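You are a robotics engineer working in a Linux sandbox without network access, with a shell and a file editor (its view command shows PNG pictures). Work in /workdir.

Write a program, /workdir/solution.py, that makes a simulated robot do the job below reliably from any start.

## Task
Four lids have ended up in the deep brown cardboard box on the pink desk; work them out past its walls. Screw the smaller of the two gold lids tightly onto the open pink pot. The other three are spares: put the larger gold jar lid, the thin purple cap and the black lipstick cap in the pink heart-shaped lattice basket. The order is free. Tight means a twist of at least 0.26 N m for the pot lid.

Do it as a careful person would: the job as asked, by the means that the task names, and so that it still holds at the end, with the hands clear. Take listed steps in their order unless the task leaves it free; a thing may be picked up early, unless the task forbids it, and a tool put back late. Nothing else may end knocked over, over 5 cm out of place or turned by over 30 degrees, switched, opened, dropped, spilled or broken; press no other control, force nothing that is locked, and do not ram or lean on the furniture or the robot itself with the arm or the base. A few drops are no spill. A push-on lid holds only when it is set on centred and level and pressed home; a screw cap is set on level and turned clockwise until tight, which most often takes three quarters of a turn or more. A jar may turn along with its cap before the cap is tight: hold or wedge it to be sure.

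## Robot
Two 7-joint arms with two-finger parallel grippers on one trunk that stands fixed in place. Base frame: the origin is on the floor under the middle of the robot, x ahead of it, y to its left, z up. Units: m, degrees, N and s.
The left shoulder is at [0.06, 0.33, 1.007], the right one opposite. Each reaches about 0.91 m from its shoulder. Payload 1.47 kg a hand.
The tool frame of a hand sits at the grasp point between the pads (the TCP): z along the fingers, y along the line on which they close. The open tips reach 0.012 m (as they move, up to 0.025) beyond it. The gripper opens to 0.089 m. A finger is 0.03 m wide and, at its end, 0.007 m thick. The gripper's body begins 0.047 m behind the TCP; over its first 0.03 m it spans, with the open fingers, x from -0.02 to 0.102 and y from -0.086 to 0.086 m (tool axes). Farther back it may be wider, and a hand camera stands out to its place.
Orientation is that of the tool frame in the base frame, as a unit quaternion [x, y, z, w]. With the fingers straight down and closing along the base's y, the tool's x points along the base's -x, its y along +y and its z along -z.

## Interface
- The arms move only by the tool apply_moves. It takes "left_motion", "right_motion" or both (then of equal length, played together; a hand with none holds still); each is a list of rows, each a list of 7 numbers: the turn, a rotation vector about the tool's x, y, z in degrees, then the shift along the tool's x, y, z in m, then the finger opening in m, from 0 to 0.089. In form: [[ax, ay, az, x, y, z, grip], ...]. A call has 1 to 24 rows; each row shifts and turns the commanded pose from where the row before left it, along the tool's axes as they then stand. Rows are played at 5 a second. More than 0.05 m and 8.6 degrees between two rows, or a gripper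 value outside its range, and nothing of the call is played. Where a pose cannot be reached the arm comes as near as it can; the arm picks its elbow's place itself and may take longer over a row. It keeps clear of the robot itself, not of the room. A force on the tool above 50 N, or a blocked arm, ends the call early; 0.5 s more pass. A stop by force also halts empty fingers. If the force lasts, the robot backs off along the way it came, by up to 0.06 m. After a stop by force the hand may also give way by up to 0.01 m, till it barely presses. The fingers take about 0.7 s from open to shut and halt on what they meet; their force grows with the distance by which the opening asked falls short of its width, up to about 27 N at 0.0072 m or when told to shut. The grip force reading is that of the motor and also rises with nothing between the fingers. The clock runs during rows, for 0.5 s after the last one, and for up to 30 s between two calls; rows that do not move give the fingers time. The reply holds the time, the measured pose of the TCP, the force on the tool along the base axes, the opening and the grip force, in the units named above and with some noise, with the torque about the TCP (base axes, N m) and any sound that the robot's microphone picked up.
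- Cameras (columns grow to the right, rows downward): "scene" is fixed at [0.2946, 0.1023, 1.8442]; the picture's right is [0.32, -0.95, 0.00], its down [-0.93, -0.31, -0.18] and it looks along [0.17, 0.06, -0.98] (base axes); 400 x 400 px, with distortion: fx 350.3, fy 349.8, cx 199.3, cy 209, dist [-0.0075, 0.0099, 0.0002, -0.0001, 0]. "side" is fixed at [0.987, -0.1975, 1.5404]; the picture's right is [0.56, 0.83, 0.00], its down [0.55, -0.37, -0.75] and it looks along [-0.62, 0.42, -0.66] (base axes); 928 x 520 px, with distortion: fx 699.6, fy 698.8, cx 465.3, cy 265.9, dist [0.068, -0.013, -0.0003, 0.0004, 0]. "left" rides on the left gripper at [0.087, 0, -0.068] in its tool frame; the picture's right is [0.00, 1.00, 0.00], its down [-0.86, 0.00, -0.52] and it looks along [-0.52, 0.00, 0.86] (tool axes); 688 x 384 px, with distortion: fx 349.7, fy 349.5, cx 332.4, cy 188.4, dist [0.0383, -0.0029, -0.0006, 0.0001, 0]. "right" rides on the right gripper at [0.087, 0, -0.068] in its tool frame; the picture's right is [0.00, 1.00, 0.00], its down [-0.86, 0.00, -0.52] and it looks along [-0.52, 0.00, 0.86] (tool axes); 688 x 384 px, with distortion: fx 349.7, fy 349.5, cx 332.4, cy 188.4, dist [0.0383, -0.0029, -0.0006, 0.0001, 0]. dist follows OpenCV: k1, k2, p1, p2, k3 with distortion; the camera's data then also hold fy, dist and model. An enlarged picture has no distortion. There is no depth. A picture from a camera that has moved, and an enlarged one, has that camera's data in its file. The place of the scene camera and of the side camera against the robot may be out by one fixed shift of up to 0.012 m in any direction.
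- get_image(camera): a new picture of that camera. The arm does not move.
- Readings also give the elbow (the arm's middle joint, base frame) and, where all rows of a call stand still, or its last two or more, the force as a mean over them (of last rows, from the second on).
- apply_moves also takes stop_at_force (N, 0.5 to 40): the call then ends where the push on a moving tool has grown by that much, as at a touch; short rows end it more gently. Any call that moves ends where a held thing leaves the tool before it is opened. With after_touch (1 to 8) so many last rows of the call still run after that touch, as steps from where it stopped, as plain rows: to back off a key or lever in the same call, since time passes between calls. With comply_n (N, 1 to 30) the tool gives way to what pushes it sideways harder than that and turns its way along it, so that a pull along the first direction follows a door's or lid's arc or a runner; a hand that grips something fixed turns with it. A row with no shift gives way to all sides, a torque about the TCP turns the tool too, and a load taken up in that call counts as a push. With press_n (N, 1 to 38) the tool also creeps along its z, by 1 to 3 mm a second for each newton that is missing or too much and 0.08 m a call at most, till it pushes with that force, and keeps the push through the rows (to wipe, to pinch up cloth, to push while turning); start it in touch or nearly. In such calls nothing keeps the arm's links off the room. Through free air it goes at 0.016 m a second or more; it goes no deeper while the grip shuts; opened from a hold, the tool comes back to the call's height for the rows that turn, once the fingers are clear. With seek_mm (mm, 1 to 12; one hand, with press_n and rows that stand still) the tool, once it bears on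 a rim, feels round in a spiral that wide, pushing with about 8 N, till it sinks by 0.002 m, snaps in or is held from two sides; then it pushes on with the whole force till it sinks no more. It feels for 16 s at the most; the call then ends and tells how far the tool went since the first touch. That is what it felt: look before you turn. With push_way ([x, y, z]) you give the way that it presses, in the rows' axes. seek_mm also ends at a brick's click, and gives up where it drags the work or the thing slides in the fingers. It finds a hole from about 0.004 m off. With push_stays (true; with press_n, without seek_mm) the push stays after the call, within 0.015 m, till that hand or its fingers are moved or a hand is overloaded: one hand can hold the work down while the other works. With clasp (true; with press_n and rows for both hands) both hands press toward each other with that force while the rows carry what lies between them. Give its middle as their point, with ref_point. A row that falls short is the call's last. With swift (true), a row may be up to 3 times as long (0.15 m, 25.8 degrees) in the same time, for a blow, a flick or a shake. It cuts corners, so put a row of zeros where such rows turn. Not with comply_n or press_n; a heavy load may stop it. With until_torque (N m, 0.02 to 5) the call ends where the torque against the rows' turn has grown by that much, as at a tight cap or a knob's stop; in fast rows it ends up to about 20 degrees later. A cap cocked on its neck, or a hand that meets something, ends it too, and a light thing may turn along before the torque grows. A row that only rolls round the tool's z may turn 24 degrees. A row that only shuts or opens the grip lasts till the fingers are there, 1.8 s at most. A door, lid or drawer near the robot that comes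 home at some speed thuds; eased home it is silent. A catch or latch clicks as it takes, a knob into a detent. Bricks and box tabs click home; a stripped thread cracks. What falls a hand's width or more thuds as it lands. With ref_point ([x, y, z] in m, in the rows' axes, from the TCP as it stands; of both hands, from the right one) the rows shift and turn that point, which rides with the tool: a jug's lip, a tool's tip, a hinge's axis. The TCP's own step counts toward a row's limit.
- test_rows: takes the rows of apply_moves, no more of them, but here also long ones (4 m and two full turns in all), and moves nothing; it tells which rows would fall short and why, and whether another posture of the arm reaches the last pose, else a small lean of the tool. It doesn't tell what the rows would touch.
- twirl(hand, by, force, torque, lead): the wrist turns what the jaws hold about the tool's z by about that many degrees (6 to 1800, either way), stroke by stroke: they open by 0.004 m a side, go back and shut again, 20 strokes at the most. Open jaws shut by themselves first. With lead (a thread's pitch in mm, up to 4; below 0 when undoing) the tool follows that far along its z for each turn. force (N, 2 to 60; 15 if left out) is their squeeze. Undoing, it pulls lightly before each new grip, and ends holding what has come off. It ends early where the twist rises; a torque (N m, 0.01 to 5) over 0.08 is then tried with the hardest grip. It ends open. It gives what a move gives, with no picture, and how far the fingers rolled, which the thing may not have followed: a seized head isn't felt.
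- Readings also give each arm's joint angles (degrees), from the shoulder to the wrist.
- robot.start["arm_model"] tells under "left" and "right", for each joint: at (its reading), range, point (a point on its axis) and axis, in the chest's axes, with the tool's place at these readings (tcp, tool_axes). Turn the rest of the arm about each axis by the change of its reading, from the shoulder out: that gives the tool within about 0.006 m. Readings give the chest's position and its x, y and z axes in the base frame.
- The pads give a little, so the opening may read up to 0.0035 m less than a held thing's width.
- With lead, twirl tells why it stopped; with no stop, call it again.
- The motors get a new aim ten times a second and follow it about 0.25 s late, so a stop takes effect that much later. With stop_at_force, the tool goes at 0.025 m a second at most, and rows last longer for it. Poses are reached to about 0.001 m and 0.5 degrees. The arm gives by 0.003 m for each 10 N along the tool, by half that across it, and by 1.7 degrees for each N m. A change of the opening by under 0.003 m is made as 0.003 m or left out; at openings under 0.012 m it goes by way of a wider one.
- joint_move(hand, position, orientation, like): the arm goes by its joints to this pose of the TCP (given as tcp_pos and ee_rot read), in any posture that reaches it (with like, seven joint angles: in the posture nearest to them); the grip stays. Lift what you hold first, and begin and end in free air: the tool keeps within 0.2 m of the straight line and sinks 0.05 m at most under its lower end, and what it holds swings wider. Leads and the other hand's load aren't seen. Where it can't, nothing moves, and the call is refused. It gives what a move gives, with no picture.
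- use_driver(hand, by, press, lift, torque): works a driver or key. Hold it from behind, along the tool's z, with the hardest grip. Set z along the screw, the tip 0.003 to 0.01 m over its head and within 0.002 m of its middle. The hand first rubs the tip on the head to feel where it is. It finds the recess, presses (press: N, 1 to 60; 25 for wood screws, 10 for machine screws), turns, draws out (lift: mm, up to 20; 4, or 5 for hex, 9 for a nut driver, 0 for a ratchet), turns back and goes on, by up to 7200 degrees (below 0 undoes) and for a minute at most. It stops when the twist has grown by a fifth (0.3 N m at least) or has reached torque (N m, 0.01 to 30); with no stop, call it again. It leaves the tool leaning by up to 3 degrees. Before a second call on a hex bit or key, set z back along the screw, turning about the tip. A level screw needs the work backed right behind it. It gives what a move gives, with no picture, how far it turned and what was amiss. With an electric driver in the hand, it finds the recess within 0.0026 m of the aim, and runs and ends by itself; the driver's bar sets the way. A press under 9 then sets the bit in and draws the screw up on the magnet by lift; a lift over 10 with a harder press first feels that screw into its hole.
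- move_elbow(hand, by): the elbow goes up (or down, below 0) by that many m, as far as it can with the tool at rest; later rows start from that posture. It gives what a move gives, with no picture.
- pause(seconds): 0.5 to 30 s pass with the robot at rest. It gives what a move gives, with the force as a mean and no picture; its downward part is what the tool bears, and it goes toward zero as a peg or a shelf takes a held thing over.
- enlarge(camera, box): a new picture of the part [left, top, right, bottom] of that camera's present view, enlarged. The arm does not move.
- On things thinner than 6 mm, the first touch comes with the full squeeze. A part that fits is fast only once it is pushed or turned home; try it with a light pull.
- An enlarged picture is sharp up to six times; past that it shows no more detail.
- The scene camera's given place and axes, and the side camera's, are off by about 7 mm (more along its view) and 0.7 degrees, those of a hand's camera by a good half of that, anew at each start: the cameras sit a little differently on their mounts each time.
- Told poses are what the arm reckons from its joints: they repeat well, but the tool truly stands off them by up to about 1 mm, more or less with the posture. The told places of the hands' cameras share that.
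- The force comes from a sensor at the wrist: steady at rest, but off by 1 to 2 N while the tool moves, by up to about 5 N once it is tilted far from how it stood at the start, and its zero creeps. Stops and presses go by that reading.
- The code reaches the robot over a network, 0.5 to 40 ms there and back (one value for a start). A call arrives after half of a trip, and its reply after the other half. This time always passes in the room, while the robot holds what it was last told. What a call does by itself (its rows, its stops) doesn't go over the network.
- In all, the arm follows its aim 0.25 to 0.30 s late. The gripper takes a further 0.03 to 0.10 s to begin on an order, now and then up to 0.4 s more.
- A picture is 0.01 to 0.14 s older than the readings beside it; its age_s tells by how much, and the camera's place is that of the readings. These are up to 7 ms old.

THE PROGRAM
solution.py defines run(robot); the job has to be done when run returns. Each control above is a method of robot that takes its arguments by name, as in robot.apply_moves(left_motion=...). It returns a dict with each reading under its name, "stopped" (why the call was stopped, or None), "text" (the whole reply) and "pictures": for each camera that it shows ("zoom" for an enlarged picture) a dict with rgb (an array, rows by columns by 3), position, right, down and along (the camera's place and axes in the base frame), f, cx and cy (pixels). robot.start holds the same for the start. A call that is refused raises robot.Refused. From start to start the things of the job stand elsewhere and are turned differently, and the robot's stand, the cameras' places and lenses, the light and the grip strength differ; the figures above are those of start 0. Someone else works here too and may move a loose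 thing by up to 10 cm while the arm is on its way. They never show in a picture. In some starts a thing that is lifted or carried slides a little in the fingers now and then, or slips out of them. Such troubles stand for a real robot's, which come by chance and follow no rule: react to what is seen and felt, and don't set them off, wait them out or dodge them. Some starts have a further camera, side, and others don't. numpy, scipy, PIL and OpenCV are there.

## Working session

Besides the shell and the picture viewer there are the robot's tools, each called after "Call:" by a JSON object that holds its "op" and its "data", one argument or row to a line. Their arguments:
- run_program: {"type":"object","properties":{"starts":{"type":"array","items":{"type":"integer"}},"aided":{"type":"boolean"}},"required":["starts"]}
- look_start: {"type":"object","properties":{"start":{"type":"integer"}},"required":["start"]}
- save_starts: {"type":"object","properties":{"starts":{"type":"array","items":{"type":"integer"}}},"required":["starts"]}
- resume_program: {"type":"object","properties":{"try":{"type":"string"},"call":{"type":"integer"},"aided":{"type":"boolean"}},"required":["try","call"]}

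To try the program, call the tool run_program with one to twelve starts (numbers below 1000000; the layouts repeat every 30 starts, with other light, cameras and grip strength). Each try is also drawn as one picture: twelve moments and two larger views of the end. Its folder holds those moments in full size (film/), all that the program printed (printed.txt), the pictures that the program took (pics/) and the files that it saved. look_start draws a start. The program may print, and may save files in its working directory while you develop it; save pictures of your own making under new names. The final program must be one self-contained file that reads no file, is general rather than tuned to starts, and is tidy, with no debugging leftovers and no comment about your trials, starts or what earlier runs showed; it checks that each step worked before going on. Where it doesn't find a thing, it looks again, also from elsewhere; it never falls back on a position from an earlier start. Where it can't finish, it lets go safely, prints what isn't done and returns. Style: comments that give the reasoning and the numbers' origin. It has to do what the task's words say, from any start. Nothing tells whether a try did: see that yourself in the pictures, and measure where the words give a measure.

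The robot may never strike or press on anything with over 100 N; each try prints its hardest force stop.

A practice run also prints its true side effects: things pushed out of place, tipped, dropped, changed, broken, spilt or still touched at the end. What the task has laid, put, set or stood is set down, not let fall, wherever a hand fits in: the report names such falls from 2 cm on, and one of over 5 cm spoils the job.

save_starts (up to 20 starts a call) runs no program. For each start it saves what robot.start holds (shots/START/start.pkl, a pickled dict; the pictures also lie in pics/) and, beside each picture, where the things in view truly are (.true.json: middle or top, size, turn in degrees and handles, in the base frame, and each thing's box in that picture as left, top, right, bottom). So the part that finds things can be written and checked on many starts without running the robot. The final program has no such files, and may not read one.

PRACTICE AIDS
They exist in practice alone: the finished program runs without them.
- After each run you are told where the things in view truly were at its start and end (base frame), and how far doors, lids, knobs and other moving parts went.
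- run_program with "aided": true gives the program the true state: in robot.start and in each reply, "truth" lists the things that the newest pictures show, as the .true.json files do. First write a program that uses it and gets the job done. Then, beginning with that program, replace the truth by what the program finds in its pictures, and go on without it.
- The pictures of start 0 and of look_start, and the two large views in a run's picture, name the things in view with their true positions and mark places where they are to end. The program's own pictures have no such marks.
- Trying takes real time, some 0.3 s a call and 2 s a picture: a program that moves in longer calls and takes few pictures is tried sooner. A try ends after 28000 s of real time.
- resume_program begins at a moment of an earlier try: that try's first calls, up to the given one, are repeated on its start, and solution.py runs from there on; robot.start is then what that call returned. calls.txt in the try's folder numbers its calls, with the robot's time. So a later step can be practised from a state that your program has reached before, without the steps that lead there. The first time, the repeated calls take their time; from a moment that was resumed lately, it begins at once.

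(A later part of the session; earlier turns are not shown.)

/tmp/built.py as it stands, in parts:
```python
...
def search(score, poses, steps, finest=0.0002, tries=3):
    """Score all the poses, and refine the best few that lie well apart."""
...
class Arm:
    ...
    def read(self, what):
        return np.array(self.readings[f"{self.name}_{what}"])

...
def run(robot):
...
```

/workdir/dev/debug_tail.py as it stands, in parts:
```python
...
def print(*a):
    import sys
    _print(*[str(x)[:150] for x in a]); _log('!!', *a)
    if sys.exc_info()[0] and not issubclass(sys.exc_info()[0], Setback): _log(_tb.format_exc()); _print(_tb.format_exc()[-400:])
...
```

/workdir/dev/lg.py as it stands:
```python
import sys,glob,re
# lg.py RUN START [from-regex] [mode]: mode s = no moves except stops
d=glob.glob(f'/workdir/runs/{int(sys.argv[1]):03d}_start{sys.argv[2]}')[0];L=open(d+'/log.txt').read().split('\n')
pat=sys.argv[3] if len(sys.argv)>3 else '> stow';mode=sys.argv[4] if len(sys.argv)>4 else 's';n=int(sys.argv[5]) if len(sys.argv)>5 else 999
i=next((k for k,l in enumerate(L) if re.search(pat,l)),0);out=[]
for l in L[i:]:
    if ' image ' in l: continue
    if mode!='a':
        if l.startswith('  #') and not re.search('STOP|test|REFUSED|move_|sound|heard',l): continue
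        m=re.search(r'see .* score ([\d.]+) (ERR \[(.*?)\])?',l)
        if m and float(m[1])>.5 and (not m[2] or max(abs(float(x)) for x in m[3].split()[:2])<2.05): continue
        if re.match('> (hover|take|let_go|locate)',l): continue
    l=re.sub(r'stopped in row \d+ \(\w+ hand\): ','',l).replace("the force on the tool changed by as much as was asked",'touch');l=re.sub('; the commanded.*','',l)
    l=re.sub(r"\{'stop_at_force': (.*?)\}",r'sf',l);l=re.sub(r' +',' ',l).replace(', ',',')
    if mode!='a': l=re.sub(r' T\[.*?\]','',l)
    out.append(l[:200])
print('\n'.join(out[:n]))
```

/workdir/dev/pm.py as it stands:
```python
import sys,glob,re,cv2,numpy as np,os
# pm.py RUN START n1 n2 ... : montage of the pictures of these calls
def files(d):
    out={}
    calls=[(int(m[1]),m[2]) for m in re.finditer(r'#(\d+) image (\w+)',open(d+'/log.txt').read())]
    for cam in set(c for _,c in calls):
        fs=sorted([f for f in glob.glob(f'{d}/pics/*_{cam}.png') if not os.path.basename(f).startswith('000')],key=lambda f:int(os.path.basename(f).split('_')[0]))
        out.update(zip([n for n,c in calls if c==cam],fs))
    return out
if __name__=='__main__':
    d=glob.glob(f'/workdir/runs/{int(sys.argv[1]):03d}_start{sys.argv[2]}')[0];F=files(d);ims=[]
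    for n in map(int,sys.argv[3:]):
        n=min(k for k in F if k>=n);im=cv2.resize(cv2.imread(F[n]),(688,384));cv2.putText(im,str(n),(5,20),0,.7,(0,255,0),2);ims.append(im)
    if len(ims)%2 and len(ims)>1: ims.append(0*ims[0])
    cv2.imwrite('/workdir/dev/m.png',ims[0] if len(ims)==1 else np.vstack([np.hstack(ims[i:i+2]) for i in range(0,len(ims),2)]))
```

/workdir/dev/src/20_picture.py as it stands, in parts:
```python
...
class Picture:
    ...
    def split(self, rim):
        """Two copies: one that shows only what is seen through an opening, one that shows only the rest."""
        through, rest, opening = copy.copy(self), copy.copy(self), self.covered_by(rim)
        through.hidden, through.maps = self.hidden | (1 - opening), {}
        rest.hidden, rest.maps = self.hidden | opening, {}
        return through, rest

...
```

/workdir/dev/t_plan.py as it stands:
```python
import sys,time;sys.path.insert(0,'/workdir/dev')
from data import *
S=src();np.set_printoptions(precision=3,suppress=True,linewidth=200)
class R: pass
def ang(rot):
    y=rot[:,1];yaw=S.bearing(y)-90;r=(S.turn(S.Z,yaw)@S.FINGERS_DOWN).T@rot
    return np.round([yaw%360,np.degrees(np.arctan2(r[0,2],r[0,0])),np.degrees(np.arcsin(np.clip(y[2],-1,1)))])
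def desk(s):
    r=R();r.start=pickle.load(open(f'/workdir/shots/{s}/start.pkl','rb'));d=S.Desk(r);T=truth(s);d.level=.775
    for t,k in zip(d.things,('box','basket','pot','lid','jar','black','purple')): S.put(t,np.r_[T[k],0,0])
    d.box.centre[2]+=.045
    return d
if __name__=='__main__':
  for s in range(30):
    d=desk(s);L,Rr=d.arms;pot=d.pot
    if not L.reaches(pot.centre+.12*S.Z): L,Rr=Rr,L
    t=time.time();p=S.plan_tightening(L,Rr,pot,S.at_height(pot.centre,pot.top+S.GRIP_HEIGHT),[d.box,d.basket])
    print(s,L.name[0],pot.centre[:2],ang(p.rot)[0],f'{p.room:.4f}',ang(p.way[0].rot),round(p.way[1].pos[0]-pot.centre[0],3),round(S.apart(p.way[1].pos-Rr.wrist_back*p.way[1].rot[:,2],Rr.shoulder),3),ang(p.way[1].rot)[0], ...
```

```bash
cd /workdir; for s in 3 7 13; do echo == $s; grep -nE "press_n': 6|> slide" runs/022_start$s/log.txt | sed -E "s/ +/ /g; s/\{.*\}//; s/T\[.*//" | cut -c1-160; done
```

```text
== 3
152:> slide left jar lid 
164: #66 t88.7 apply l n3  p[0.5393, 0.0686, 0.8165] a[175. 0. 0.] F[-2.5, 1.1, 6.3] 
165: #67 t90.9 apply l n8  p[0.5564, 0.048, 0.8165] a[175. -0. -0.] F[-1.4, 2.1, 6.1] 
213:> slide left jar lid 
239:> slide left jar lid 
265:> slide left jar lid 
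291:> slide left jar lid 
317:> slide left jar lid 
430:> slide left lipstick cap 
459: #196 t332.4 apply l n3  p[0.4922, 0.103, 0.8237] a[77. -0. 1.] F[-1.4, 0.5, 5.9] 
460: #197 t334.1 apply l n6  p[0.5087, 0.099, 0.8237] a[77. -0. 1.] F[-2.4, 1.2, 5.1] 
480:> slide left lipstick cap 
527: #221 t382.0 apply l n3  p[0.4915, 0.1009, 0.8236] a[85. 0. 9.] F[-2.4, 0.9, 6.0] 
528: #222 t384.3 apply l n9  p[0.5211, 0.0984, 0.8237] a[85. 0. 9.] F[-3.6, 1.0, 6.1] 
545:> slide left lipstick cap 
571: #240 t422.9 apply l n3  p[0.552, 0.0934, 0.8228] a[74. 1. 25.] F[-0.2, 0.5, 5.2] 
572: #241 t424.4 apply l n5  p[0.5618, 0.0905, 0.8216] a[74. 1. 25.] F[0.0, 0.5, 5.0] 
601:> slide left lipstick cap 
611: #256 t455.1 apply l n3  p[0.5236, 0.0977, 0.8237] a[257. -1. -9.] F[-1.8, 0.0, 6.1] 
612: #257 t457.8 apply l n11  p[0.5652, 0.0881, 0.8238] a[257. -1. -9.] F[-3.2, 1.0, 5.5] 
628:> slide left lipstick cap 
638: #269 t486.3 apply l n3  p[0.5783, 0.0848, 0.8236] a[252. 0. 1.] F[-0.4, 0.9, 5.0] 
639: #270 t487.6 apply l n4  p[0.5855, 0.0818, 0.8239] a[252. -0. 0.] F[-3.3, 1.3, 6.5] 
653:> slide left lipstick cap 
663: #282 t515.1 apply l n3  p[0.5908, 0.0691, 0.8236] a[250. 0. 5.] F[-0.7, 0.5, 5.9] 
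664: #283 t516.4 apply l n4  p[0.5985, 0.0661, 0.8229] a[250. 0. 5.] F[1.1, 0.0, 4.8] 
753:> slide left purple cap 
771:> slide left purple cap 
789:> slide left purple cap 
807:> slide left purple cap 
825:> slide left purple cap 
846:> slide right pot lid 
858: #335 t620.1 apply r n3  p[0.6099, -0.059, 0.8175] a[168. 0. -0.] F[-2.3, -2.2, 5.7] 
859: #336 t622.6 apply r n10  p[0.5777, -0.0398, 0.8174] a[168. 0. -0.] F[1.8, -2.8, 6.2] 
== 7
153:> slide left jar lid 
165: #66 t89.9 apply l n3  p[0.5924, 0.0721, 0.8174] a[181. 0. 0.] F[-0.2, 0.7, 5.7] 
166: #67 t91.8 apply l n7  p[0.6054, 0.0524, 0.8172] a[181. 0. 0.] F[-0.3, 2.1, 5.6] 
215:> slide left jar lid 
242:> slide left jar lid 
269:> slide left jar lid 
295:> slide left jar lid 
321:> slide left jar lid 
445:> slide left lipstick cap 
487:> slide left lipstick cap 
576: #240 t407.6 apply l n3  p[0.6216, 0.1056, 0.8236] a[247. 15. 9.] F[-1.8, 1.5, 6.2] 
577: #241 t409.6 apply l n7  p[0.6008, 0.1136, 0.8194] a[247. 15. 7.] F[3.3, -0.6, 5.9] 
592:> slide left lipstick cap 
619: #259 t451.5 apply l n3  p[0.5894, 0.1199, 0.8202] a[268. 2. -3.] F[-1.5, 1.4, 5.4] 
620: #260 t454.1 apply l n10  p[0.556, 0.1215, 0.8201] a[268. 2. -4.] F[3.8, 0.3, 6.2] 
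636:> slide left lipstick cap 
664:> slide left lipstick cap 
692: #289 t520.8 apply l n3  p[0.5756, 0.1174, 0.8219] a[268. 10. 11.] F[0.4, 0.6, 5.6] 
693: #290 t523.4 apply l n10  p[0.5394, 0.1178, 0.8173] a[268. 10. 11.] F[3.1, 1.1, 5.9] 
712:> slide left lipstick cap 
892:> slide right pot lid 
903: #371 t678.7 apply r n3  p[0.5684, -0.023, 0.8172] a[185. 0. -0.] F[-0.9, -2.0, 6.7] 
904: #372 t681.4 apply r n11  p[0.5325, -0.007, 0.8176] a[184. 0. -0.] F[2.3, -1.1, 4.1] 
== 13
148:> slide left jar lid 
160: #66 t87.8 apply l n3  p[0.5911, 0.0203, 0.8178] a[177. -0. -0.] F[-2.5, 1.1, 7.0] 
161: #67 t89.7 apply l n7  p[0.6054, 0.0018, 0.818] a[177. -0. -0.] F[-1.5, 1.6, 5.6] 
210:> slide left jar lid 
221: #97 t138.8 apply l n3  p[0.5611, 0.0134, 0.8175] a[181. -0. 0.] F[-1.3, 0.8, 6.3] 
222: #98 t141.1 apply l n9  p[0.5918, 0.0187, 0.8179] a[181. -0. -0.] F[-1.5, -0.6, 4.2] 
370:> slide left lipstick cap 
382: #182 t283.4 apply l n3  p[0.5107, 0.0237, 0.8215] a[150. -13. -7.] F[-1.1, 1.1, 6.4] 
383: #183 t285.7 apply l n9  p[0.5267, 0.0523, 0.8217] a[150. -14. -7.] F[0.1, -2.3, 5.1] 
399:> slide left lipstick cap 
411: #195 t310.2 apply l n3  p[0.5328, 0.0222, 0.816] a[143. -15. -6.] F[0.3, 0.1, 5.2] 
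412: #196 t313.9 apply l n16  p[0.5723, 0.0782, 0.8071] a[143. -15. -6.] F[-1.6, -1.1, 6.4] 
426:> slide left lipstick cap 
438: #208 t338.4 apply l n3  p[0.5403, 0.0872, 0.8213] a[149. -13. -6.] F[-0.1, -1.1, 6.6] 
439: #209 t340.9 apply l n10  p[0.5558, 0.1169, 0.8214] a[149. -13. -6.] F[-1.7, -3.2, 5.7] 
475:> slide left lipstick cap 
493:> slide left lipstick cap 
520:> slide left lipstick cap 
532: #241 t404.4 apply l n3  p[0.5556, 0.1235, 0.8215] a[141. -15. -7.] F[0.0, -0.3, 5.1] 
533: #242 t406.9 apply l n10  p[0.5769, 0.1506, 0.8219] a[140. -15. -7.] F[-1.3, -2.6, 5.3] 
546:> slide left lipstick cap 
599:> slide left purple cap 
609: #272 t469.7 apply l n3  p[0.5826, 0.142, 0.8192] a[199. 1. -15.] F[-1.9, 2.0, 7.1] 
610: #273 t473.4 apply l n16  p[0.6043, 0.0767, 0.8192] a[199. 1. -15.] F[-1.6, 3.2, 6.4] 
623:> slide left purple cap 
648: #291 t509.2 apply l n3  p[0.6105, 0.0841, 0.8194] a[201. 7. -20.] F[-0.6, 0.9, 5.0] 
649: #292 t513.0 apply l n16  p[0.6328, 0.0184, 0.8191] a[201. 7. -20.] F[-1.2, 2.9, 6.1] 
665:> slide left purple cap 
691: #310 t547.7 apply l n3  p[0.6324, 0.0241, 0.8197] a[200. 13. -11.] F[-1.1, 1.3, 5.8] 
692: #311 t551.4 apply l n16  p[0.6529, -0.0408, 0.8183] a[200. 13. -12.] F[-1.5, 1.6, 5.1] 
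717:> slide left purple cap 
727: #326 t580.5 apply l n3  p[0.6688, -0.0375, 0.8225] a[197. 15. 3.] F[-1.3, 1.4, 5.6] 
728: #327 t583.8 apply l n14  p[0.6852, -0.0923, 0.8208] a[197. 15. 2.] F[-1.7, 2.4, 5.7] 
741:> slide left purple cap 
759:> slide right purple cap 
769: #344 t621.7 apply r n3  p[0.682, -0.0789, 0.8194] a[198. 1. -12.] F[-0.8, -1.7, 5.8] 
770: #345 t625.5 apply r n16  p[0.7032, -0.1429, 0.8197] a[199. 1. -12.] F[-0.7, 1.2, 5.1] 
782:> slide right purple cap 
804: #363 t658.8 apply r n3  p[0.703, -0.1388, 0.8196] a[199. 0. -10.] F[-0.9, -1.8, 6.2] 
805: #364 t662.5 apply r n16  p[0.7248, -0.2019, 0.8194] a[199. 0. -10.] F[-1.4, 0.7, 5.9] 
```

```bash
cd /workdir; python3 dev/pm.py 022 3 90 177 186 194
```

```text
(no output)
```

View /workdir/dev/m.png

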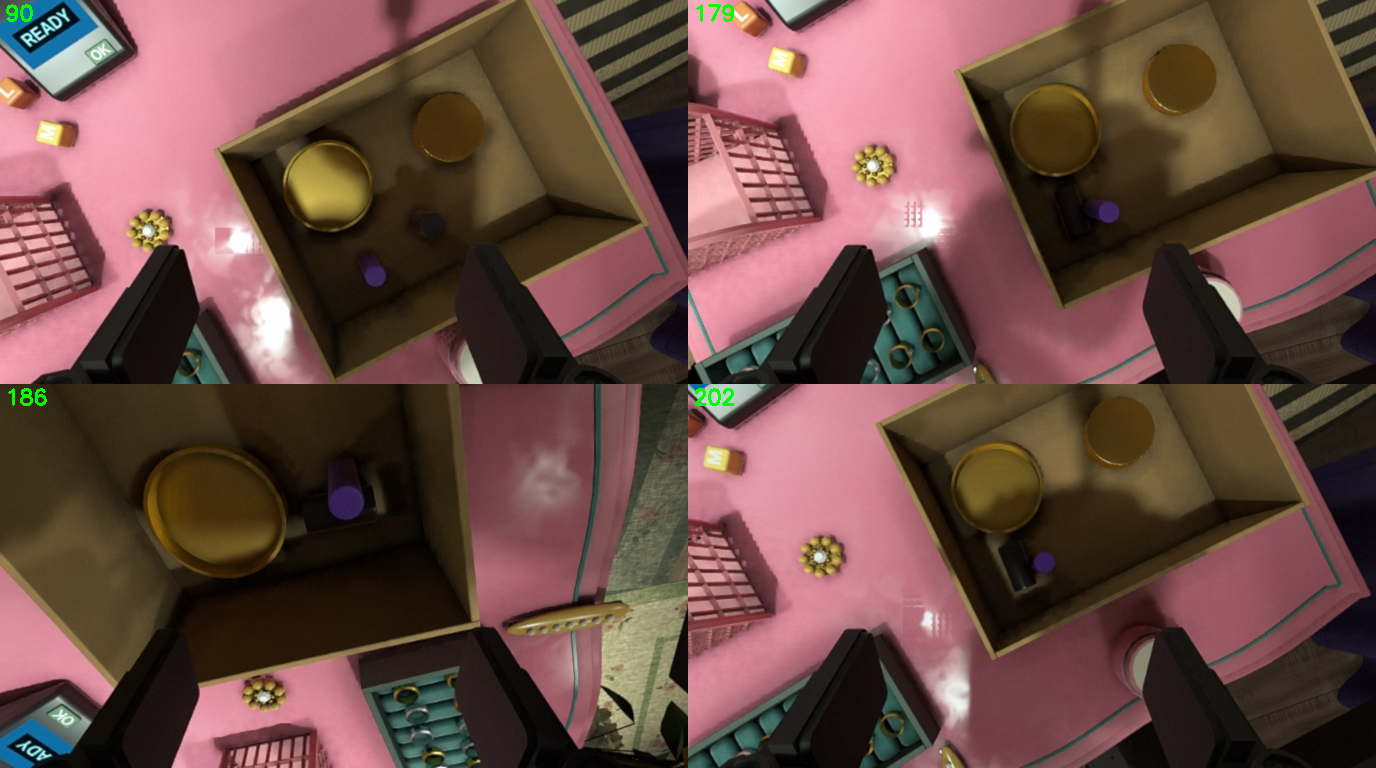

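```bash
cd /workdir; python3 dev/lg.py 022 7 'DROP +lipstick' s 400 | grep -vE 'see (pot|jar|box|purple|basket)' | head -60 | cut -c1-170; cat dev/src/20_picture.py
```

```text
> DROP lipstick cap 7 21
!! put the lipstick cap in the basket: the lipstick cap slipped out of the fingers
> make_safe 
> stow lipstick cap
 see lipstick cap [ 0.5751 0.1116 0.7901 38.625 90. ] score 0.59 ERR [ -0.9 -184.4 4.1] tilt 90 yaw 1.0
 see lipstick cap [ 0.5567 0.1237 0.7901 -6.375 90. ] score 0.40 ERR [ -19.3 -172.3 4.1] tilt 90 yaw 1.0
 see lipstick cap None score 0.00 
 see lipstick cap [ 0.5096 0.0782 0.7901 144.75 90. ] score 0.49 ERR [ -66.4 -217.8 4.1] tilt 90 yaw 1.0
 see lipstick cap [ 0.8128 0.1949 0.7861 7.125 90. ] score 0.66 ERR [ 236.8 -101.1 0.1] tilt 90 yaw 1.0
 see lipstick cap [ 0.4452 0.2463 0.7861 90.375 90. ] score 0.61 ERR [-130.8 -49.7 0.1] tilt 90 yaw 1.0
 see lipstick cap [ 0.433 0.3953 0.7861 106.125 90. ] score 0.57 ERR [-143. 99.3 0.1] tilt 90 yaw 1.0
 see lipstick cap [ 0.5333 0.2405 0.7861 0.375 90. ] score 0.56 ERR [-42.7 -55.5 0.1] tilt 90 yaw 1.0
 see lipstick cap [0.5256 0.2839 0.7961 0. 0. ] score 0.52 ERR [-50.4 -12.1 10.1] tilt 90 yaw 1.0
 see lipstick cap [0.4584 0.3612 0.7961 0. 0. ] score 0.50 ERR [-117.6 65.2 10.1] tilt 90 yaw 1.0
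 see lipstick cap [ 0.444 0.2954 0.7861 96.75 90. ] score 0.48 ERR [-132. -0.6 0.1] tilt 90 yaw 1.0
 see lipstick cap [ 0.6305 0.1241 0.7901 -1.125 90. ] score 0.48 ERR [ 54.5 -171.9 4.1] tilt 90 yaw 1.0
 see lipstick cap [ 0.8518 0.1896 0.7861 8.25 90. ] score 0.72 ERR [ 275.8 -106.4 0.1] tilt 90 yaw 1.0
 see lipstick cap [ 0.8783 0.2663 0.7861 89.625 90. ] score 0.66 ERR [302.3 -29.7 0.1] tilt 90 yaw 1.0
 see lipstick cap [ 0.4529 0.2383 0.7861 141.75 90. ] score 0.64 ERR [-123.1 -57.7 0.1] tilt 90 yaw 1.0
 see lipstick cap [ 0.5388 0.2349 0.7861 26.625 90. ] score 0.60 ERR [-37.2 -61.1 0.1] tilt 90 yaw 1.0
 see lipstick cap [ 0.4962 0.2293 0.7861 1.5 90. ] score 0.50 ERR [-79.8 -66.7 0.1] tilt 90 yaw 1.0
 see lipstick cap [ 0.4376 0.369 0.7861 71.25 90. ] score 0.45 ERR [-138.4 73. 0.1] tilt 90 yaw 1.0
 see lipstick cap [ 0.5175 0.0812 0.7901 -4.125 90. ] score 0.35 ERR [ -58.5 -214.8 4.1] tilt 90 yaw 1.0
 see lipstick cap [ 0.4625 -0.1938 0.7861 174.375 90. ] score 0.62 ERR [-113.5 -489.8 0.1] tilt 90 yaw 1.0
 see lipstick cap [ 0.4725 0.2318 0.7861 19.875 90. ] score 0.55 ERR [-103.5 -64.2 0.1] tilt 90 yaw 1.0
 see lipstick cap [ 0.8327 0.1902 0.7861 -9. 90. ] score 0.55 ERR [ 256.7 -105.8 0.1] tilt 90 yaw 1.0
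 see lipstick cap [ 0.8138 0.2752 0.7861 40.125 90. ] score 0.58 ERR [237.8 -20.8 0.1] tilt 90 yaw 1.0
 see lipstick cap [ 0.4522 0.1542 0.7861 101.25 90. ] score 0.47 ERR [-123.7 -141.8 0.1] tilt 90 yaw 1.0
 see lipstick cap None score 0.00 
 see lipstick cap [ 0.7979 0.2374 0.7861 97.5 90. ] score 0.83 ERR [221.9 -58.6 0.1] tilt 90 yaw 1.0
 see lipstick cap [ 0.5354 0.234 0.7861 33. 90. ] score 0.65 ERR [-40.6 -62. 0.1] tilt 90 yaw 1.0
 see lipstick cap [ 0.5075 0.3189 0.7861 126.75 90. ] score 0.60 ERR [-68.5 22.9 0.1] tilt 90 yaw 1.0
 see lipstick cap [ 0.7802 0.3798 0.7861 101.25 90. ] score 0.57 ERR [204.3 83.8 0.1] tilt 90 yaw 1.0
 see lipstick cap [ 0.4931 0.2284 0.7861 166.5 90. ] score 0.57 ERR [-82.9 -67.6 0.1] tilt 90 yaw 1.0
 see lipstick cap [ 0.8745 0.2548 0.7861 10.5 90. ] score 0.54 ERR [298.5 -41.2 0.1] tilt 90 yaw 1.0
 see lipstick cap [ 0.6328 0.4859 0.7861 31.125 90. ] score 0.46 ERR [ 56.8 189.9 0.1] tilt 90 yaw 1.0
 see lipstick cap [ 0.6461 0.0965 0.7901 133.5 90. ] score 0.25 ERR [ 70.1 -199.5 4.1] tilt 90 yaw 1.0
 see lipstick cap [ 0.7965 0.2446 0.7861 97.5 90. ] score 0.73 ERR [220.5 -51.4 0.1] tilt 90 yaw 1.0
 see lipstick cap [ 0.5441 0.2533 0.7861 88.5 90. ] score 0.54 ERR [-31.9 -42.7 0.1] tilt 90 yaw 1.0
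 see lipstick cap [ 0.8655 0.2098 0.7861 106.875 90. ] score 0.52 ERR [289.5 -86.2 0.1] tilt 90 yaw 1.0
 see lipstick cap [ 0.7769 0.4271 0.7861 66. 90. ] score 0.51 ERR [200.9 131.1 0.1] tilt 90 yaw 1.0
 see lipstick cap [ 0.4994 0.2399 0.7861 8.625 90. ] score 0.47 ERR [-76.6 -56.1 0.1] tilt 90 yaw 1.0
 see lipstick cap [ 0.5322 0.0779 0.7901 151.875 90. ] score 0.38 ERR [ -43.7 -218.1 4.1] tilt 90 yaw 1.0
 see lipstick cap [ 0.4825 0.4764 0.7861 166.5 90. ] score 0.66 ERR [-93.5 180.4 0.1] tilt 90 yaw 1.0
 see lipstick cap [ 0.4668 0.2359 0.7861 172.875 90. ] score 0.58 ERR [-109.2 -60.1 0.1] tilt 90 yaw 1.0
 see lipstick cap [ 0.5349 0.2399 0.7861 4.875 90. ] score 0.52 ERR [-41.1 -56.1 0.1] tilt 90 yaw 1.0
 see lipstick cap [ 0.4127 0.4625 0.7861 43.875 90. ] score 0.50 ERR [-163.3 166.5 0.1] tilt 90 yaw 1.0
 see lipstick cap [ 0.5054 0.3801 0.7861 150. 90. ] score 0.44 ERR [-70.6 84.1 0.1] tilt 90 yaw 1.0
 see lipstick cap [ 0.6327 0.1206 0.7901 154.5 90. ] score 0.60 ERR [ 56.7 -175.4 4.1] tilt 90 yaw 1.0
 see lipstick cap [ 0.6119 0.1244 0.7901 -1.5 90. ] score 0.64 ERR [ 35.9 -171.6 4.1] tilt 90 yaw 1.0
> pick left lipstick cap 
 plan_grasp [0.6116 0.1141 0.8071] [268. -5. 0.] room -0.0187 w0.042 [ 0. -0. 0.]
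 plan_grasp [0.5696 0.1167 0.8058] [89. -1. 0.] room -0.0048 w0.042 [-0.0421 0.0011 -0. ]
> slide left lipstick cap 
 plan_grasp [0.5696 0.1167 0.8058] [89. -1. 0.] room -0.0048 w0.042 [-0.0421 0.0011 -0. ]
 plan_slide [0.6206 0.1109 0.8247] [267. 8. 14.] room 0.0045 w0.0 [-0.0585 0.0015 -0. ]
 see lipstick cap [ 0.6089 0.1214 0.7901 -1.5 90. ] score 0.00 ERR [ 32.9 -174.6 4.1] tilt 90 yaw 1.0
 see lipstick cap [ 0.5148 0.0804 0.7901 9.375 90. ] score 0.48 ERR [ -61.2 -215.6 4.1] tilt 90 yaw 1.0
 see lipstick cap None score 0.00 
 see lipstick cap [ 0.6105 0.1242 0.7901 -1.5 90. ] score 0.51 ERR [ 34.5 -171.8 4.1] tilt 90 yaw 1.0
# ---------------------------------------------------------------------------- pictures

DESK_PINK = (0.52, 0.10)  # log(red/green) and log(blue/green) of the desk in neutral light


class Picture:
    """A camera picture that maps between pixels and the base frame."""

    def __init__(self, data, cast=None):
        self.rgb = np.ascontiguousarray(data["rgb"], np.uint8)
        self.cast = colour_cast(self.rgb) if cast is None else cast
        self.focal = np.array([data["f"], data.get("fy", data["f"])])
        self.middle = np.array([data["cx"], data["cy"]])
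        self.lens = np.array(data.get("dist", np.zeros(5)), float)
        self.told = (np.array(data["position"], float),
                     Rotation.from_matrix(np.array([data["right"], data["down"], data["along"]]).T).as_matrix())
        self.place, self.axes = self.told
        self.hidden = np.zeros(self.rgb.shape[:2], np.uint8)
        self.maps = {}

    def correct(self, error):
        """Apply a mounting error: a shift (m) and a turn (rad), both in the camera's own axes."""
        place, axes = self.told
        self.place, self.axes = place + axes @ error[:3], axes @ Rotation.from_rotvec(error[3:]).as_matrix()
        return self

    def covered_by(self, points):
        """The pixels that a convex body covers."""
        hull = cv2.convexHull(self.pixels(points).round().astype(np.int32))
        return cv2.fillConvexPoly(np.zeros(self.hidden.shape, np.uint8), hull, 1)

    def hide(self, points):
        """Leave out what a finger or a load covers, and 7 pixels round it."""
        ahead = points[(points - self.place) @ self.axes[:, 2] > 0.03]
        self.hidden |= cv2.dilate(self.covered_by(ahead), disc(15))

    def split(self, rim):
        """Two copies: one that shows only what is seen through an opening, one that shows only the rest."""
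        through, rest, opening = copy.copy(self), copy.copy(self), self.covered_by(rim)
        through.hidden, through.maps = self.hidden | (1 - opening), {}
        rest.hidden, rest.maps = self.hidden | opening, {}
        return through, rest

    def pixels(self, points):
        local = (points - self.place) @ self.axes
        # Far outside the picture the lens formula folds back, so such points are held at its border.
        x, y = np.moveaxis(np.clip(local[..., :2] / np.maximum(local[..., 2:], 1e-3), -1.5, 1.5), -1, 0)
        k1, k2, p1, p2, k3 = self.lens
        r2 = x * x + y * y
        radial = 1 + r2 * (k1 + r2 * (k2 + r2 * k3))
        return np.stack([x * radial + 2 * p1 * x * y + p2 * (r2 + 2 * x * x),
                         y * radial + 2 * p2 * x * y + p1 * (r2 + 2 * y * y)], -1) * self.focal + self.middle

    def own_rays(self, pixels):
        matrix = np.array([[self.focal[0], 0, self.middle[0]], [0, self.focal[1], self.middle[1]], [0, 0, 1]])
        flat = cv2.undistortPoints(np.asarray(pixels, float).reshape(-1, 1, 2), matrix, self.lens)[:, 0]
        return unit(np.c_[flat, np.ones(len(flat))])

    def on_level(self, pixels, z):
        rays = self.own_rays(pixels) @ self.axes.T
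        return self.place + rays * ((z - self.place[2]) / rays[:, 2:])

    def size_of(self, length, point):
        return length * self.focal[0] / max((point - self.place) @ self.axes[:, 2], 0.05)

    def sample(self, kind, pixels):
        """The map of this kind at these pixels; NaN where the picture shows nothing."""
        if kind not in self.maps:
            self.maps[kind] = np.where(self.hidden, np.nan, colour_map(self.rgb, self.cast, kind)).astype(np.float32)
        return ndimage.map_coordinates(self.maps[kind], [pixels[..., 1], pixels[..., 0]], order=1, cval=np.nan)


def disc(size):
    return cv2.getStructuringElement(cv2.MORPH_ELLIPSE, (size, size))


def log_colours(rgb):
    """The logarithms of red/green, of blue/green and of green. The two ratios hardly change in a shadow."""
    red, green, blue = np.moveaxis(np.log(cv2.GaussianBlur(rgb.astype(np.float32), (0, 0), 0.8) + 6), -1, 0)
    return red - green, blue - green, green


def colour_cast(rgb):
    """What the light and the camera add to the two ratios, judged by the desk's pink."""
    reddish, bluish, _ = log_colours(rgb)
    desk = (reddish > 0.3) & (reddish + bluish > 0.3) & (rgb[..., 0] > 70) & (rgb.max(-1) < 240)
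    return np.median([reddish[desk], bluish[desk]], axis=1) - DESK_PINK if desk.mean() > 0.02 else np.zeros(2)


def colour_map(rgb, cast, kind):
    """How unlike the named colour each pixel is; the numbers are each paint's ratios in neutral light."""
    if kind == "black":  # wipes out the narrow highlight along a glossy cap
        rgb = cv2.morphologyEx(rgb, cv2.MORPH_OPEN, disc(9))
    reddish, bluish, green = log_colours(rgb)
    reddish, bluish = reddish - cast[0], bluish - cast[1]
    if kind == "gold":  # a highlight washes the yellow out, but no card is that bright
        glare = np.clip((cv2.GaussianBlur(rgb, (0, 0), 0.8).min(-1) - 235.0) / 15, 0, 1)
        return bluish + 1.0 - 1.2 * np.clip(green - np.log(170), 0, np.maximum(-bluish, 0) * 2) - 0.5 * glare
    if kind == "brown":
        return np.hypot(reddish - 0.22, np.maximum(bluish + 0.4, 0))
    if kind == "purple":  # both ratios grow on its shaded side
        return np.hypot(np.maximum(np.abs(reddish - 0.45 * bluish) - 0.1, 0), np.minimum(bluish - 0.5, 0))
    if kind == "black":
        return np.hypot(reddish - 0.13, bluish) + np.clip(green - np.log(25), 0, 1.6) / 3
    if kind == "white":
        return np.hypot(np.hypot(reddish - 0.03, bluish + 0.08), 0.5 * np.minimum(green - np.log(130), 0))
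    if kind == "desk":  # glare fades its pink toward white; no shadow on it is as dark as its image in black gloss
        least = 0.35 * np.clip((np.log(200) - green) / 0.5, 0, 1)
        off_hue = np.hypot(np.minimum(reddish - least, 0), np.maximum(np.abs(bluish - reddish / 5) - 0.08, 0))
        return off_hue + np.maximum(np.log(45) - green, 0)
    if kind == "pink":
        return np.hypot(np.minimum(reddish - 0.3, 0), np.minimum(bluish + 0.08, 0))
    return np.exp(green) if kind == "green" else green


def shared_features(pictures, middle):
    """Match features between each two pictures. All are first redrawn as the level through `middle`
    would look from straight above, so that one feature has the same look and nearly the same place in all."""
    step = 0.001
    plan = level_grid(middle, 0.36, step).reshape(-1, 721, 3)
    sift = cv2.SIFT_create(contrastThreshold=0.015)
    features = []
    for picture in pictures:
        view = picture.sample("green", picture.pixels(plan))
        clear = cv2.erode(np.isfinite(view).astype(np.uint8), np.ones((13, 13)))
        keys = sift.detect(np.nan_to_num(view).clip(0, 255).astype(np.uint8), clear)
        keys = [cv2.KeyPoint(*pt, size, 0, 0, octave) for pt, size, octave in {(k.pt, k.size, k.octave) for k in keys}]
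        keys, looks = sift.compute(np.nan_to_num(view).clip(0, 255).astype(np.uint8), keys)
        if len(keys) > 10:
            # OpenCV's SIFT reports its points a quarter of a pixel too far right and down.
            places = plan[0, 0] + np.array([[k.pt[0] - 0.25, k.pt[1] - 0.25, 0] for k in keys]) * step
            features.append((picture, places, picture.own_rays(picture.pixels(places)), looks))
    pairs = []
    for (a, places_a, rays_a, looks_a), (b, places_b, rays_b, looks_b) in itertools.combinations(features, 2):
        unlike = cdist(looks_a, looks_b) + 1000 * (cdist(places_a, places_b) > 0.08)
        best, second = np.sort(unlike, axis=1)[:, :2].T
        good = (best < 0.8 * second) & (best < 280)
        pairs.append((a, b, rays_a[good], rays_b[unlike.argmin(1)[good]]))
    return pairs


def mounting_error(pictures, middle):
    """How a hand camera truly sits on its mount, from the rule that the rays to one feature must meet."""
    pairs = shared_features([picture.correct(np.zeros(6)) for picture in pictures], middle)
    # The unknowns count in units of their told spread: first the mount's, then each arm pose's.
    spread = np.repeat([[0.003, 0.005]] + [[0.0004, 0.0007]] * len(pictures), 3, axis=1)

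    def misses(unknowns):
        errors = unknowns.reshape(-1, 6) * spread
        for picture, own in zip(pictures, errors[1:]):
            picture.correct(errors[0] + own)
        found = [np.zeros(0)]
        for a, b, rays_a, rays_b in pairs:
            base = unit(b.place - a.place)
            across_a, across_b = np.cross(base, rays_a @ a.axes.T), np.cross(base, rays_b @ b.axes.T)
            found.append(a.focal[0] * np.cross(across_a, across_b) @ base / np.sqrt((across_a**2 + across_b**2).sum(1)))
        return np.concatenate(found)

    unknowns = np.zeros(spread.size)
    for scale in (8.0, 4.0, 2.0, 1.0, 0.7, 0.5, 0.5):  # pixels; false matches lose their weight step by step
        weight = 1 / (1 + (misses(unknowns) / scale) ** 2) / min(scale, 1.0)
        unknowns = least_squares(lambda u: np.r_[weight * misses(u), u], unknowns, method="lm").x
    return unknowns[:6] * spread[0]
```

```bash
cd /workdir; cat dev/src/25_find.py; cat dev/t_see.py
```

```text
# ---------------------------------------------------------------------------- finding things
# A pose is a row of five numbers: x, y, z of the middle, then the yaw and the tilt of the axis in degrees.


def pose_axes(poses):
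    return Rotation.from_euler("ZY", poses[..., 3:5], degrees=True).as_matrix()


def put(thing, pose):
    thing.centre, thing.axes = pose[:3].copy(), pose_axes(pose)


def outline_score(pictures, solid, poses, width, sharp=False, end_only=False):
    """For each pose, how much more the solid's colour shows just inside its outline than just outside:
    the mean round the outline and over the pictures, from -1 to 1. `width` is how far it looks, in m."""
    axes = pose_axes(poses)
    corners = solid.corners
    following = np.roll(corners, -1, axis=0)
    outward = unit(np.cross(following - corners, Z))
    shares = (np.arange(48 // len(corners)) + 0.5)[:, None, None, None] / (48 // len(corners))
    total = 0.0
    for picture in pictures:
        eye = np.einsum("nj,njk->nk", picture.place - poses[:, :3], axes)
        # A side that faces the camera adds its far edge to the outline, any other side its near edge.
        facing = eye @ outward.T > (corners * outward).sum(1)
        way = np.where(eye[:, 2:] > 0, 1.0, -1.0)
        levels = np.repeat(np.where(facing & (not end_only), -way, way) * solid.length / 2, 2, axis=1)
        ring = np.stack([corners, following], 1).reshape(-1, 3) + levels[..., None] * Z
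        start = picture.pixels(poses[:, None, :3] + np.einsum("njk,nmk->nmj", axes, ring))
        run = np.roll(start, -1, axis=1) - start
        length = np.linalg.norm(run, axis=-1)
        out = run[..., ::-1] * [-1, 1] * (way / np.maximum(length, 1e-9))[..., None]
        spots = start + shares * run
        wide = out * max(1.5, picture.size_of(max(width, 0.0025), poses[:, :3].mean(0)))
        contrast = np.tanh((picture.sample(solid.colour, spots + wide) - picture.sample(solid.colour, spots - wide)) / 0.35)
        if sharp:
            contrast = contrast + np.sqrt(np.abs(picture.sample("green", spots + out) - picture.sample("green", spots - out)) / 40 + 0.05)
        shown = np.maximum((np.isfinite(contrast).mean(0) * length).sum(1), 0.7 * length.sum(1) + 1e-9)
        total += (np.nan_to_num(contrast).mean(0) * length).sum(1) / shown
    return total / len(pictures)


def climb(score, pose, steps, finest=0.0002):
    """Improve a pose by trying its neighbours, in ever smaller steps. Gives the pose and its score."""
    steps = np.array(steps, float)
    around = np.array(list(itertools.product(*[(0, -1, 1) if step else (0,) for step in steps])))
    while True:
        for _ in range(8):
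            scores = score(pose + around * steps, steps[:3].max())
            pose = pose + around[scores.argmax()] * steps
            if scores.argmax() == 0:
                break
        if steps[:3].max() <= finest:
            return pose, scores.max()
        steps /= 2


def search(score, poses, steps, finest=0.0002, tries=3):
    """Score all the poses, and refine the best few that lie well apart."""
    if not len(poses):
        return []
    scores = np.concatenate([score(poses[k:k + 1000], max(steps[:3])) for k in range(0, len(poses), 1000)])
    found = []
    while len(found) < tries and np.isfinite(scores.max()):
        pose = poses[scores.argmax()]
        found.append(climb(score, pose, steps, finest))
        scores[np.linalg.norm(poses[:, :3] - pose[:3], axis=1) < 3 * max(steps[:3])] = -np.inf
    return found


def coloured(pictures, kind, points, limit):
    """Which of the points show this colour in at least half of the pictures that show them at all."""
    unlike = np.array([picture.sample(kind, picture.pixels(points)) for picture in pictures])
    return (unlike < limit).sum(0) >= np.maximum(np.isfinite(unlike).sum(0) / 2, 1)


def turned(points, yaws, tilt=0.0):
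    return np.vstack([np.c_[points, np.tile([yaw, tilt], (len(points), 1))] for yaw in yaws])


def thing_score(pictures, thing, poses, width, sharp=False):
    """A glossy side mirrors the floor, so the top's outline counts too; the pot is told by its balm alone."""
    ends = [True] if thing.colour == "white" else [False] if thing.colour == "purple" or poses[0, 4] > 60 else [False, True]
    return np.mean([outline_score(pictures, thing, poses, width, sharp, end_only) for end_only in ends], axis=0)


def best_of(found):
    return max(found, key=lambda hit: hit[1], default=(None, 0.0))


def spot_cylinder(pictures, thing, places):
    """The best pose of a thing that stands or lies on one of these places, and its score."""
    score = functools.partial(thing_score, pictures, thing)
    limit = 0.6 if thing.colour in ("gold", "black") else 0.25
    standing = places[coloured(pictures, thing.colour, places + thing.length * Z, limit)]
    found = search(score, turned(standing + thing.length / 2 * Z, [0]), [0.003, 0.003, 0, 0, 0])
    if thing.length > 3 * thing.radius:
        lying = places[coloured(pictures, thing.colour, places + thing.radius * Z, limit)]
        found += search(score, turned(lying + thing.radius * Z, range(0, 180, 15), 90), [0.003, 0.003, 0, 6, 0])
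    pose, best = best_of(found)
    return (sharpen(pictures, thing, pose) if found else None), best


def spot_again(pictures, thing):
    """The best pose of a thing right by its last one, and its score."""
    along = thing.axes[:, 2]
    last = np.r_[thing.centre, bearing(along), 90 * thing.lying]
    pose, score = climb(functools.partial(thing_score, pictures, thing), last, [0.002, 0.002, 0, 4 * thing.lying, 0])
    return sharpen(pictures, thing, pose), score * (apart(pose, last) < 0.006)


def sharpen(pictures, thing, pose):
    """Colour is blurred in these cameras, so the last millimetres go by the edges of brightness too."""
    near = turned(level_grid(pose[:3], 0.003, 0.001), [pose[3]], pose[4])
    return search(functools.partial(thing_score, pictures, thing, sharp=True), near, [0.0005, 0.0005, 0, 0, 0], tries=1)[0][0]


def spot_box(pictures, box, middles, steps, finest):
    """The best pose of the box with its centre near one of these points, and its score."""
    middles = middles[coloured(pictures, "brown", middles, 0.2)]
    # It stands on the pink desk, so much of a ring round it is pink.
    ring = 0.2 * heading(np.arange(0, 360, 30)) - box.length / 2 * Z
    middles = middles[coloured(pictures, "pink", middles[:, None] + ring, 0.1).mean(1) > 0.3]
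    return best_of(search(functools.partial(outline_score, pictures, box), turned(middles, range(0, 180, 15)), steps, finest))


def edge_score(pictures, basket, poses, width):
    """For each pose, how much more the brightness changes across the basket's edges than along them.
    Its pink is the desk's, so it is told by its long clean edges among the short ones of the lattice."""
    points, ways = basket.edges()
    axes = pose_axes(poses)
    total = 0.0
    for picture in pictures:
        spots, ahead = (picture.pixels(poses[:, None, :3] + np.einsum("njk,mk->nmj", axes, p))
                        for p in (points, points + 0.001 * ways))
        along = unit(ahead - spots + 1e-9) * max(1.2, picture.size_of(width, poses[:, :3].mean(0)))
        change = [np.tanh(np.abs(picture.sample("light", spots + way) - picture.sample("light", spots - way)) / 0.3)
                  for way in (along[..., ::-1] * [-1, 1], along)]
        contrast = change[0] - change[1]
        total += np.nansum(contrast, axis=1) / np.maximum(np.isfinite(contrast).sum(1), 0.7 * len(points))
    return total / len(pictures)


def spot_basket(pictures, basket, middle, reach):
    """The best pose near `middle`, and its score: first by pink lattice all over its walls, then by its edges.
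    Its last pose is tried as well."""
    textures = []
    for picture in pictures:
        blur = picture.size_of(0.004, middle)
        light = colour_map(picture.rgb, picture.cast, "light")
        busy = np.minimum(np.abs(light - cv2.GaussianBlur(light, (0, 0), blur)) / 0.1, 1)
        pink = colour_map(cv2.GaussianBlur(picture.rgb, (0, 0), blur), picture.cast, "pink") < 0.1
        textures.append(np.where(picture.hidden, np.nan, cv2.GaussianBlur(busy * pink, (0, 0), 1.5 * blur)))

    def texture(points):
        values = np.array([ndimage.map_coordinates(t, np.moveaxis(p.pixels(points)[..., ::-1], -1, 0), order=0, cval=np.nan)
                           for p, t in zip(pictures, textures)])
        return np.nansum(values, axis=0) / (np.isfinite(values).sum(0) + 0.5)

    def lattice_score(poses, _width):
        return texture(poses[:, None, :3] + np.einsum("njk,mk->nmj", pose_axes(poses), basket.lattice())).mean(1)

    places = level_grid(middle, reach, 0.015)
    places = places[texture(places + 0.05 * Z) > 0.05]
    score, steps = functools.partial(edge_score, pictures, basket), [0.002, 0.002, 0, 2, 0]
    found = [] if basket.axes is None else [climb(score, np.r_[basket.centre, bearing(basket.axes[:, 0]), 0], steps)]
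    for pose, _ in search(lattice_score, turned(places, range(0, 180, 20)), [0.016, 0.016, 0, 10, 0], 0.004, tries=5):
        found += search(score, turned(level_grid(pose[:3], 0.018, 0.003), pose[3] + np.arange(-15, 16, 5)), steps)
    return best_of(found)
import sys,time;sys.path.insert(0,'/workdir/dev')
from t_plan import *
from multiprocessing import Pool
def ring(p,t,pose):
    h=S.heading(np.arange(0,360,15));ax=S.pose_axes(pose)[:,2]*[1,1,0]
    pts=pose[:3]+h*(t.radius+.008)+np.sign(h@ax)[:,None]*ax*(t.length/2-t.radius/2)
    u=p.sample('desk',p.pixels(pts));return (u<.08).sum()/max(np.isfinite(u).sum(),1)
def one(dd):
    s=int(dd.split('start')[-1]);L=looks(S,dd);d=desk(s%30);later={m['arm']:m for m in L};out=[];E=[]
    first=[m for m in L if not np.any(m['mount'])];rest=[m for m in L if np.any(m['mount']) and m['file']]
    views=[picture(S,dict(m,mount=later[m['arm']]['mount'],cast=later[m['arm']]['cast'])) for m in first]
    d.box.centre,d.box.axes=rest[0]['things']['box'];d.level=rest[0]['level']
    for t in d.things[1:]: t.centre=t.axes=None
    t0=time.process_time();d.top=S.DeskTop(views,d.box);T=truth(s);line=f'{dd[-11:]} survey'
    for t,k in zip((d.jar_lid,d.pot_lid,*d.caps,d.pot),('jar','lid','black','purple','pot')):
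        pose,score=S.best_of([d.spot(p,t,d.box.centre,.4 if t is d.pot else .12) for p in views]);S.put(t,pose)
        line+=f' {k} {score:.2f} {np.linalg.norm(pose[:3]-T[k])*1e3:.0f}'
    out.append(line+f' cpu {time.process_time()-t0:.0f}')
    for m in rest:
        p=picture(S,m);d.level=m['level'];d.lid_on_pot=m['lid_on_pot']
        for t in d.things: t.centre,t.axes=m['things'][t.name]
        mid=p.on_level([p.middle],d.level)[0]
        for t in (d.jar_lid,d.pot_lid,*d.caps):
            if m['hold'] and m['hold'][0]==t.name: continue
            keep=t.axes;t.axes=None;pose,score=d.spot(p,t,mid,.3);t.axes=keep;c=true(m,t.name)
            if score>.5 and (c is None or np.linalg.norm(pose[:3]-c)>.005): out.append(f"   #{m['n']} {t.name} {score:.2f} {pose} true {c} err {99 if c is None else np.linalg.norm(pose[:3]-c)*1e3:.0f} slope {np.degrees(np.arctan2(S.apart(p.place,pose),p.place[2]-pose[2])):.0f}")
            elif score>.5 and not t.flat: E.append((t.name,S.apart(pose,c)*1e3,score))
    for n in('lipstick cap','purple cap'): out.append(f"{n} err {np.percentile([e[1] for e in E if e[0]==n],[50,90,100])} score {np.percentile([e[2] for e in E if e[0]==n],[0,10,50])}")
    return '\n'.join(out)
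if __name__=='__main__':
    D=[d for a in sys.argv[1:] for d in sorted(glob.glob('/workdir/runs/'+a))]
    with Pool(2) as P: print('\n'.join(P.map(one,D,1)))
```

```bash
cd /workdir; grep -nE "DROP +lipstick" runs/022_start7/log.txt; sed -n '360,445p' runs/022_start7/log.txt | grep -E "image" | tr '\n' ' '; python3 - <<'E'
import re
L=open('/workdir/runs/022_start7/log.txt').read().split('\n')[360:445]
n=[int(re.search(r'#(\d+)',l)[1]) for l in L if ' image' in l]
import subprocess;print(n);subprocess.run(['python3','/workdir/dev/pm.py','022','7',*map(str,[n[0],n[3],n[4],n[-1]])])
E
```

```text
360:> DROP lipstick cap 7 21
  #159 image left   #162 image left   #165 image left   #168 image left   #171 image left   #174 image left   #177 image left   #180 image left   #183 image left   #186 image left [159, 162, 165, 168, 171, 174, 177, 180, 183, 186]
```

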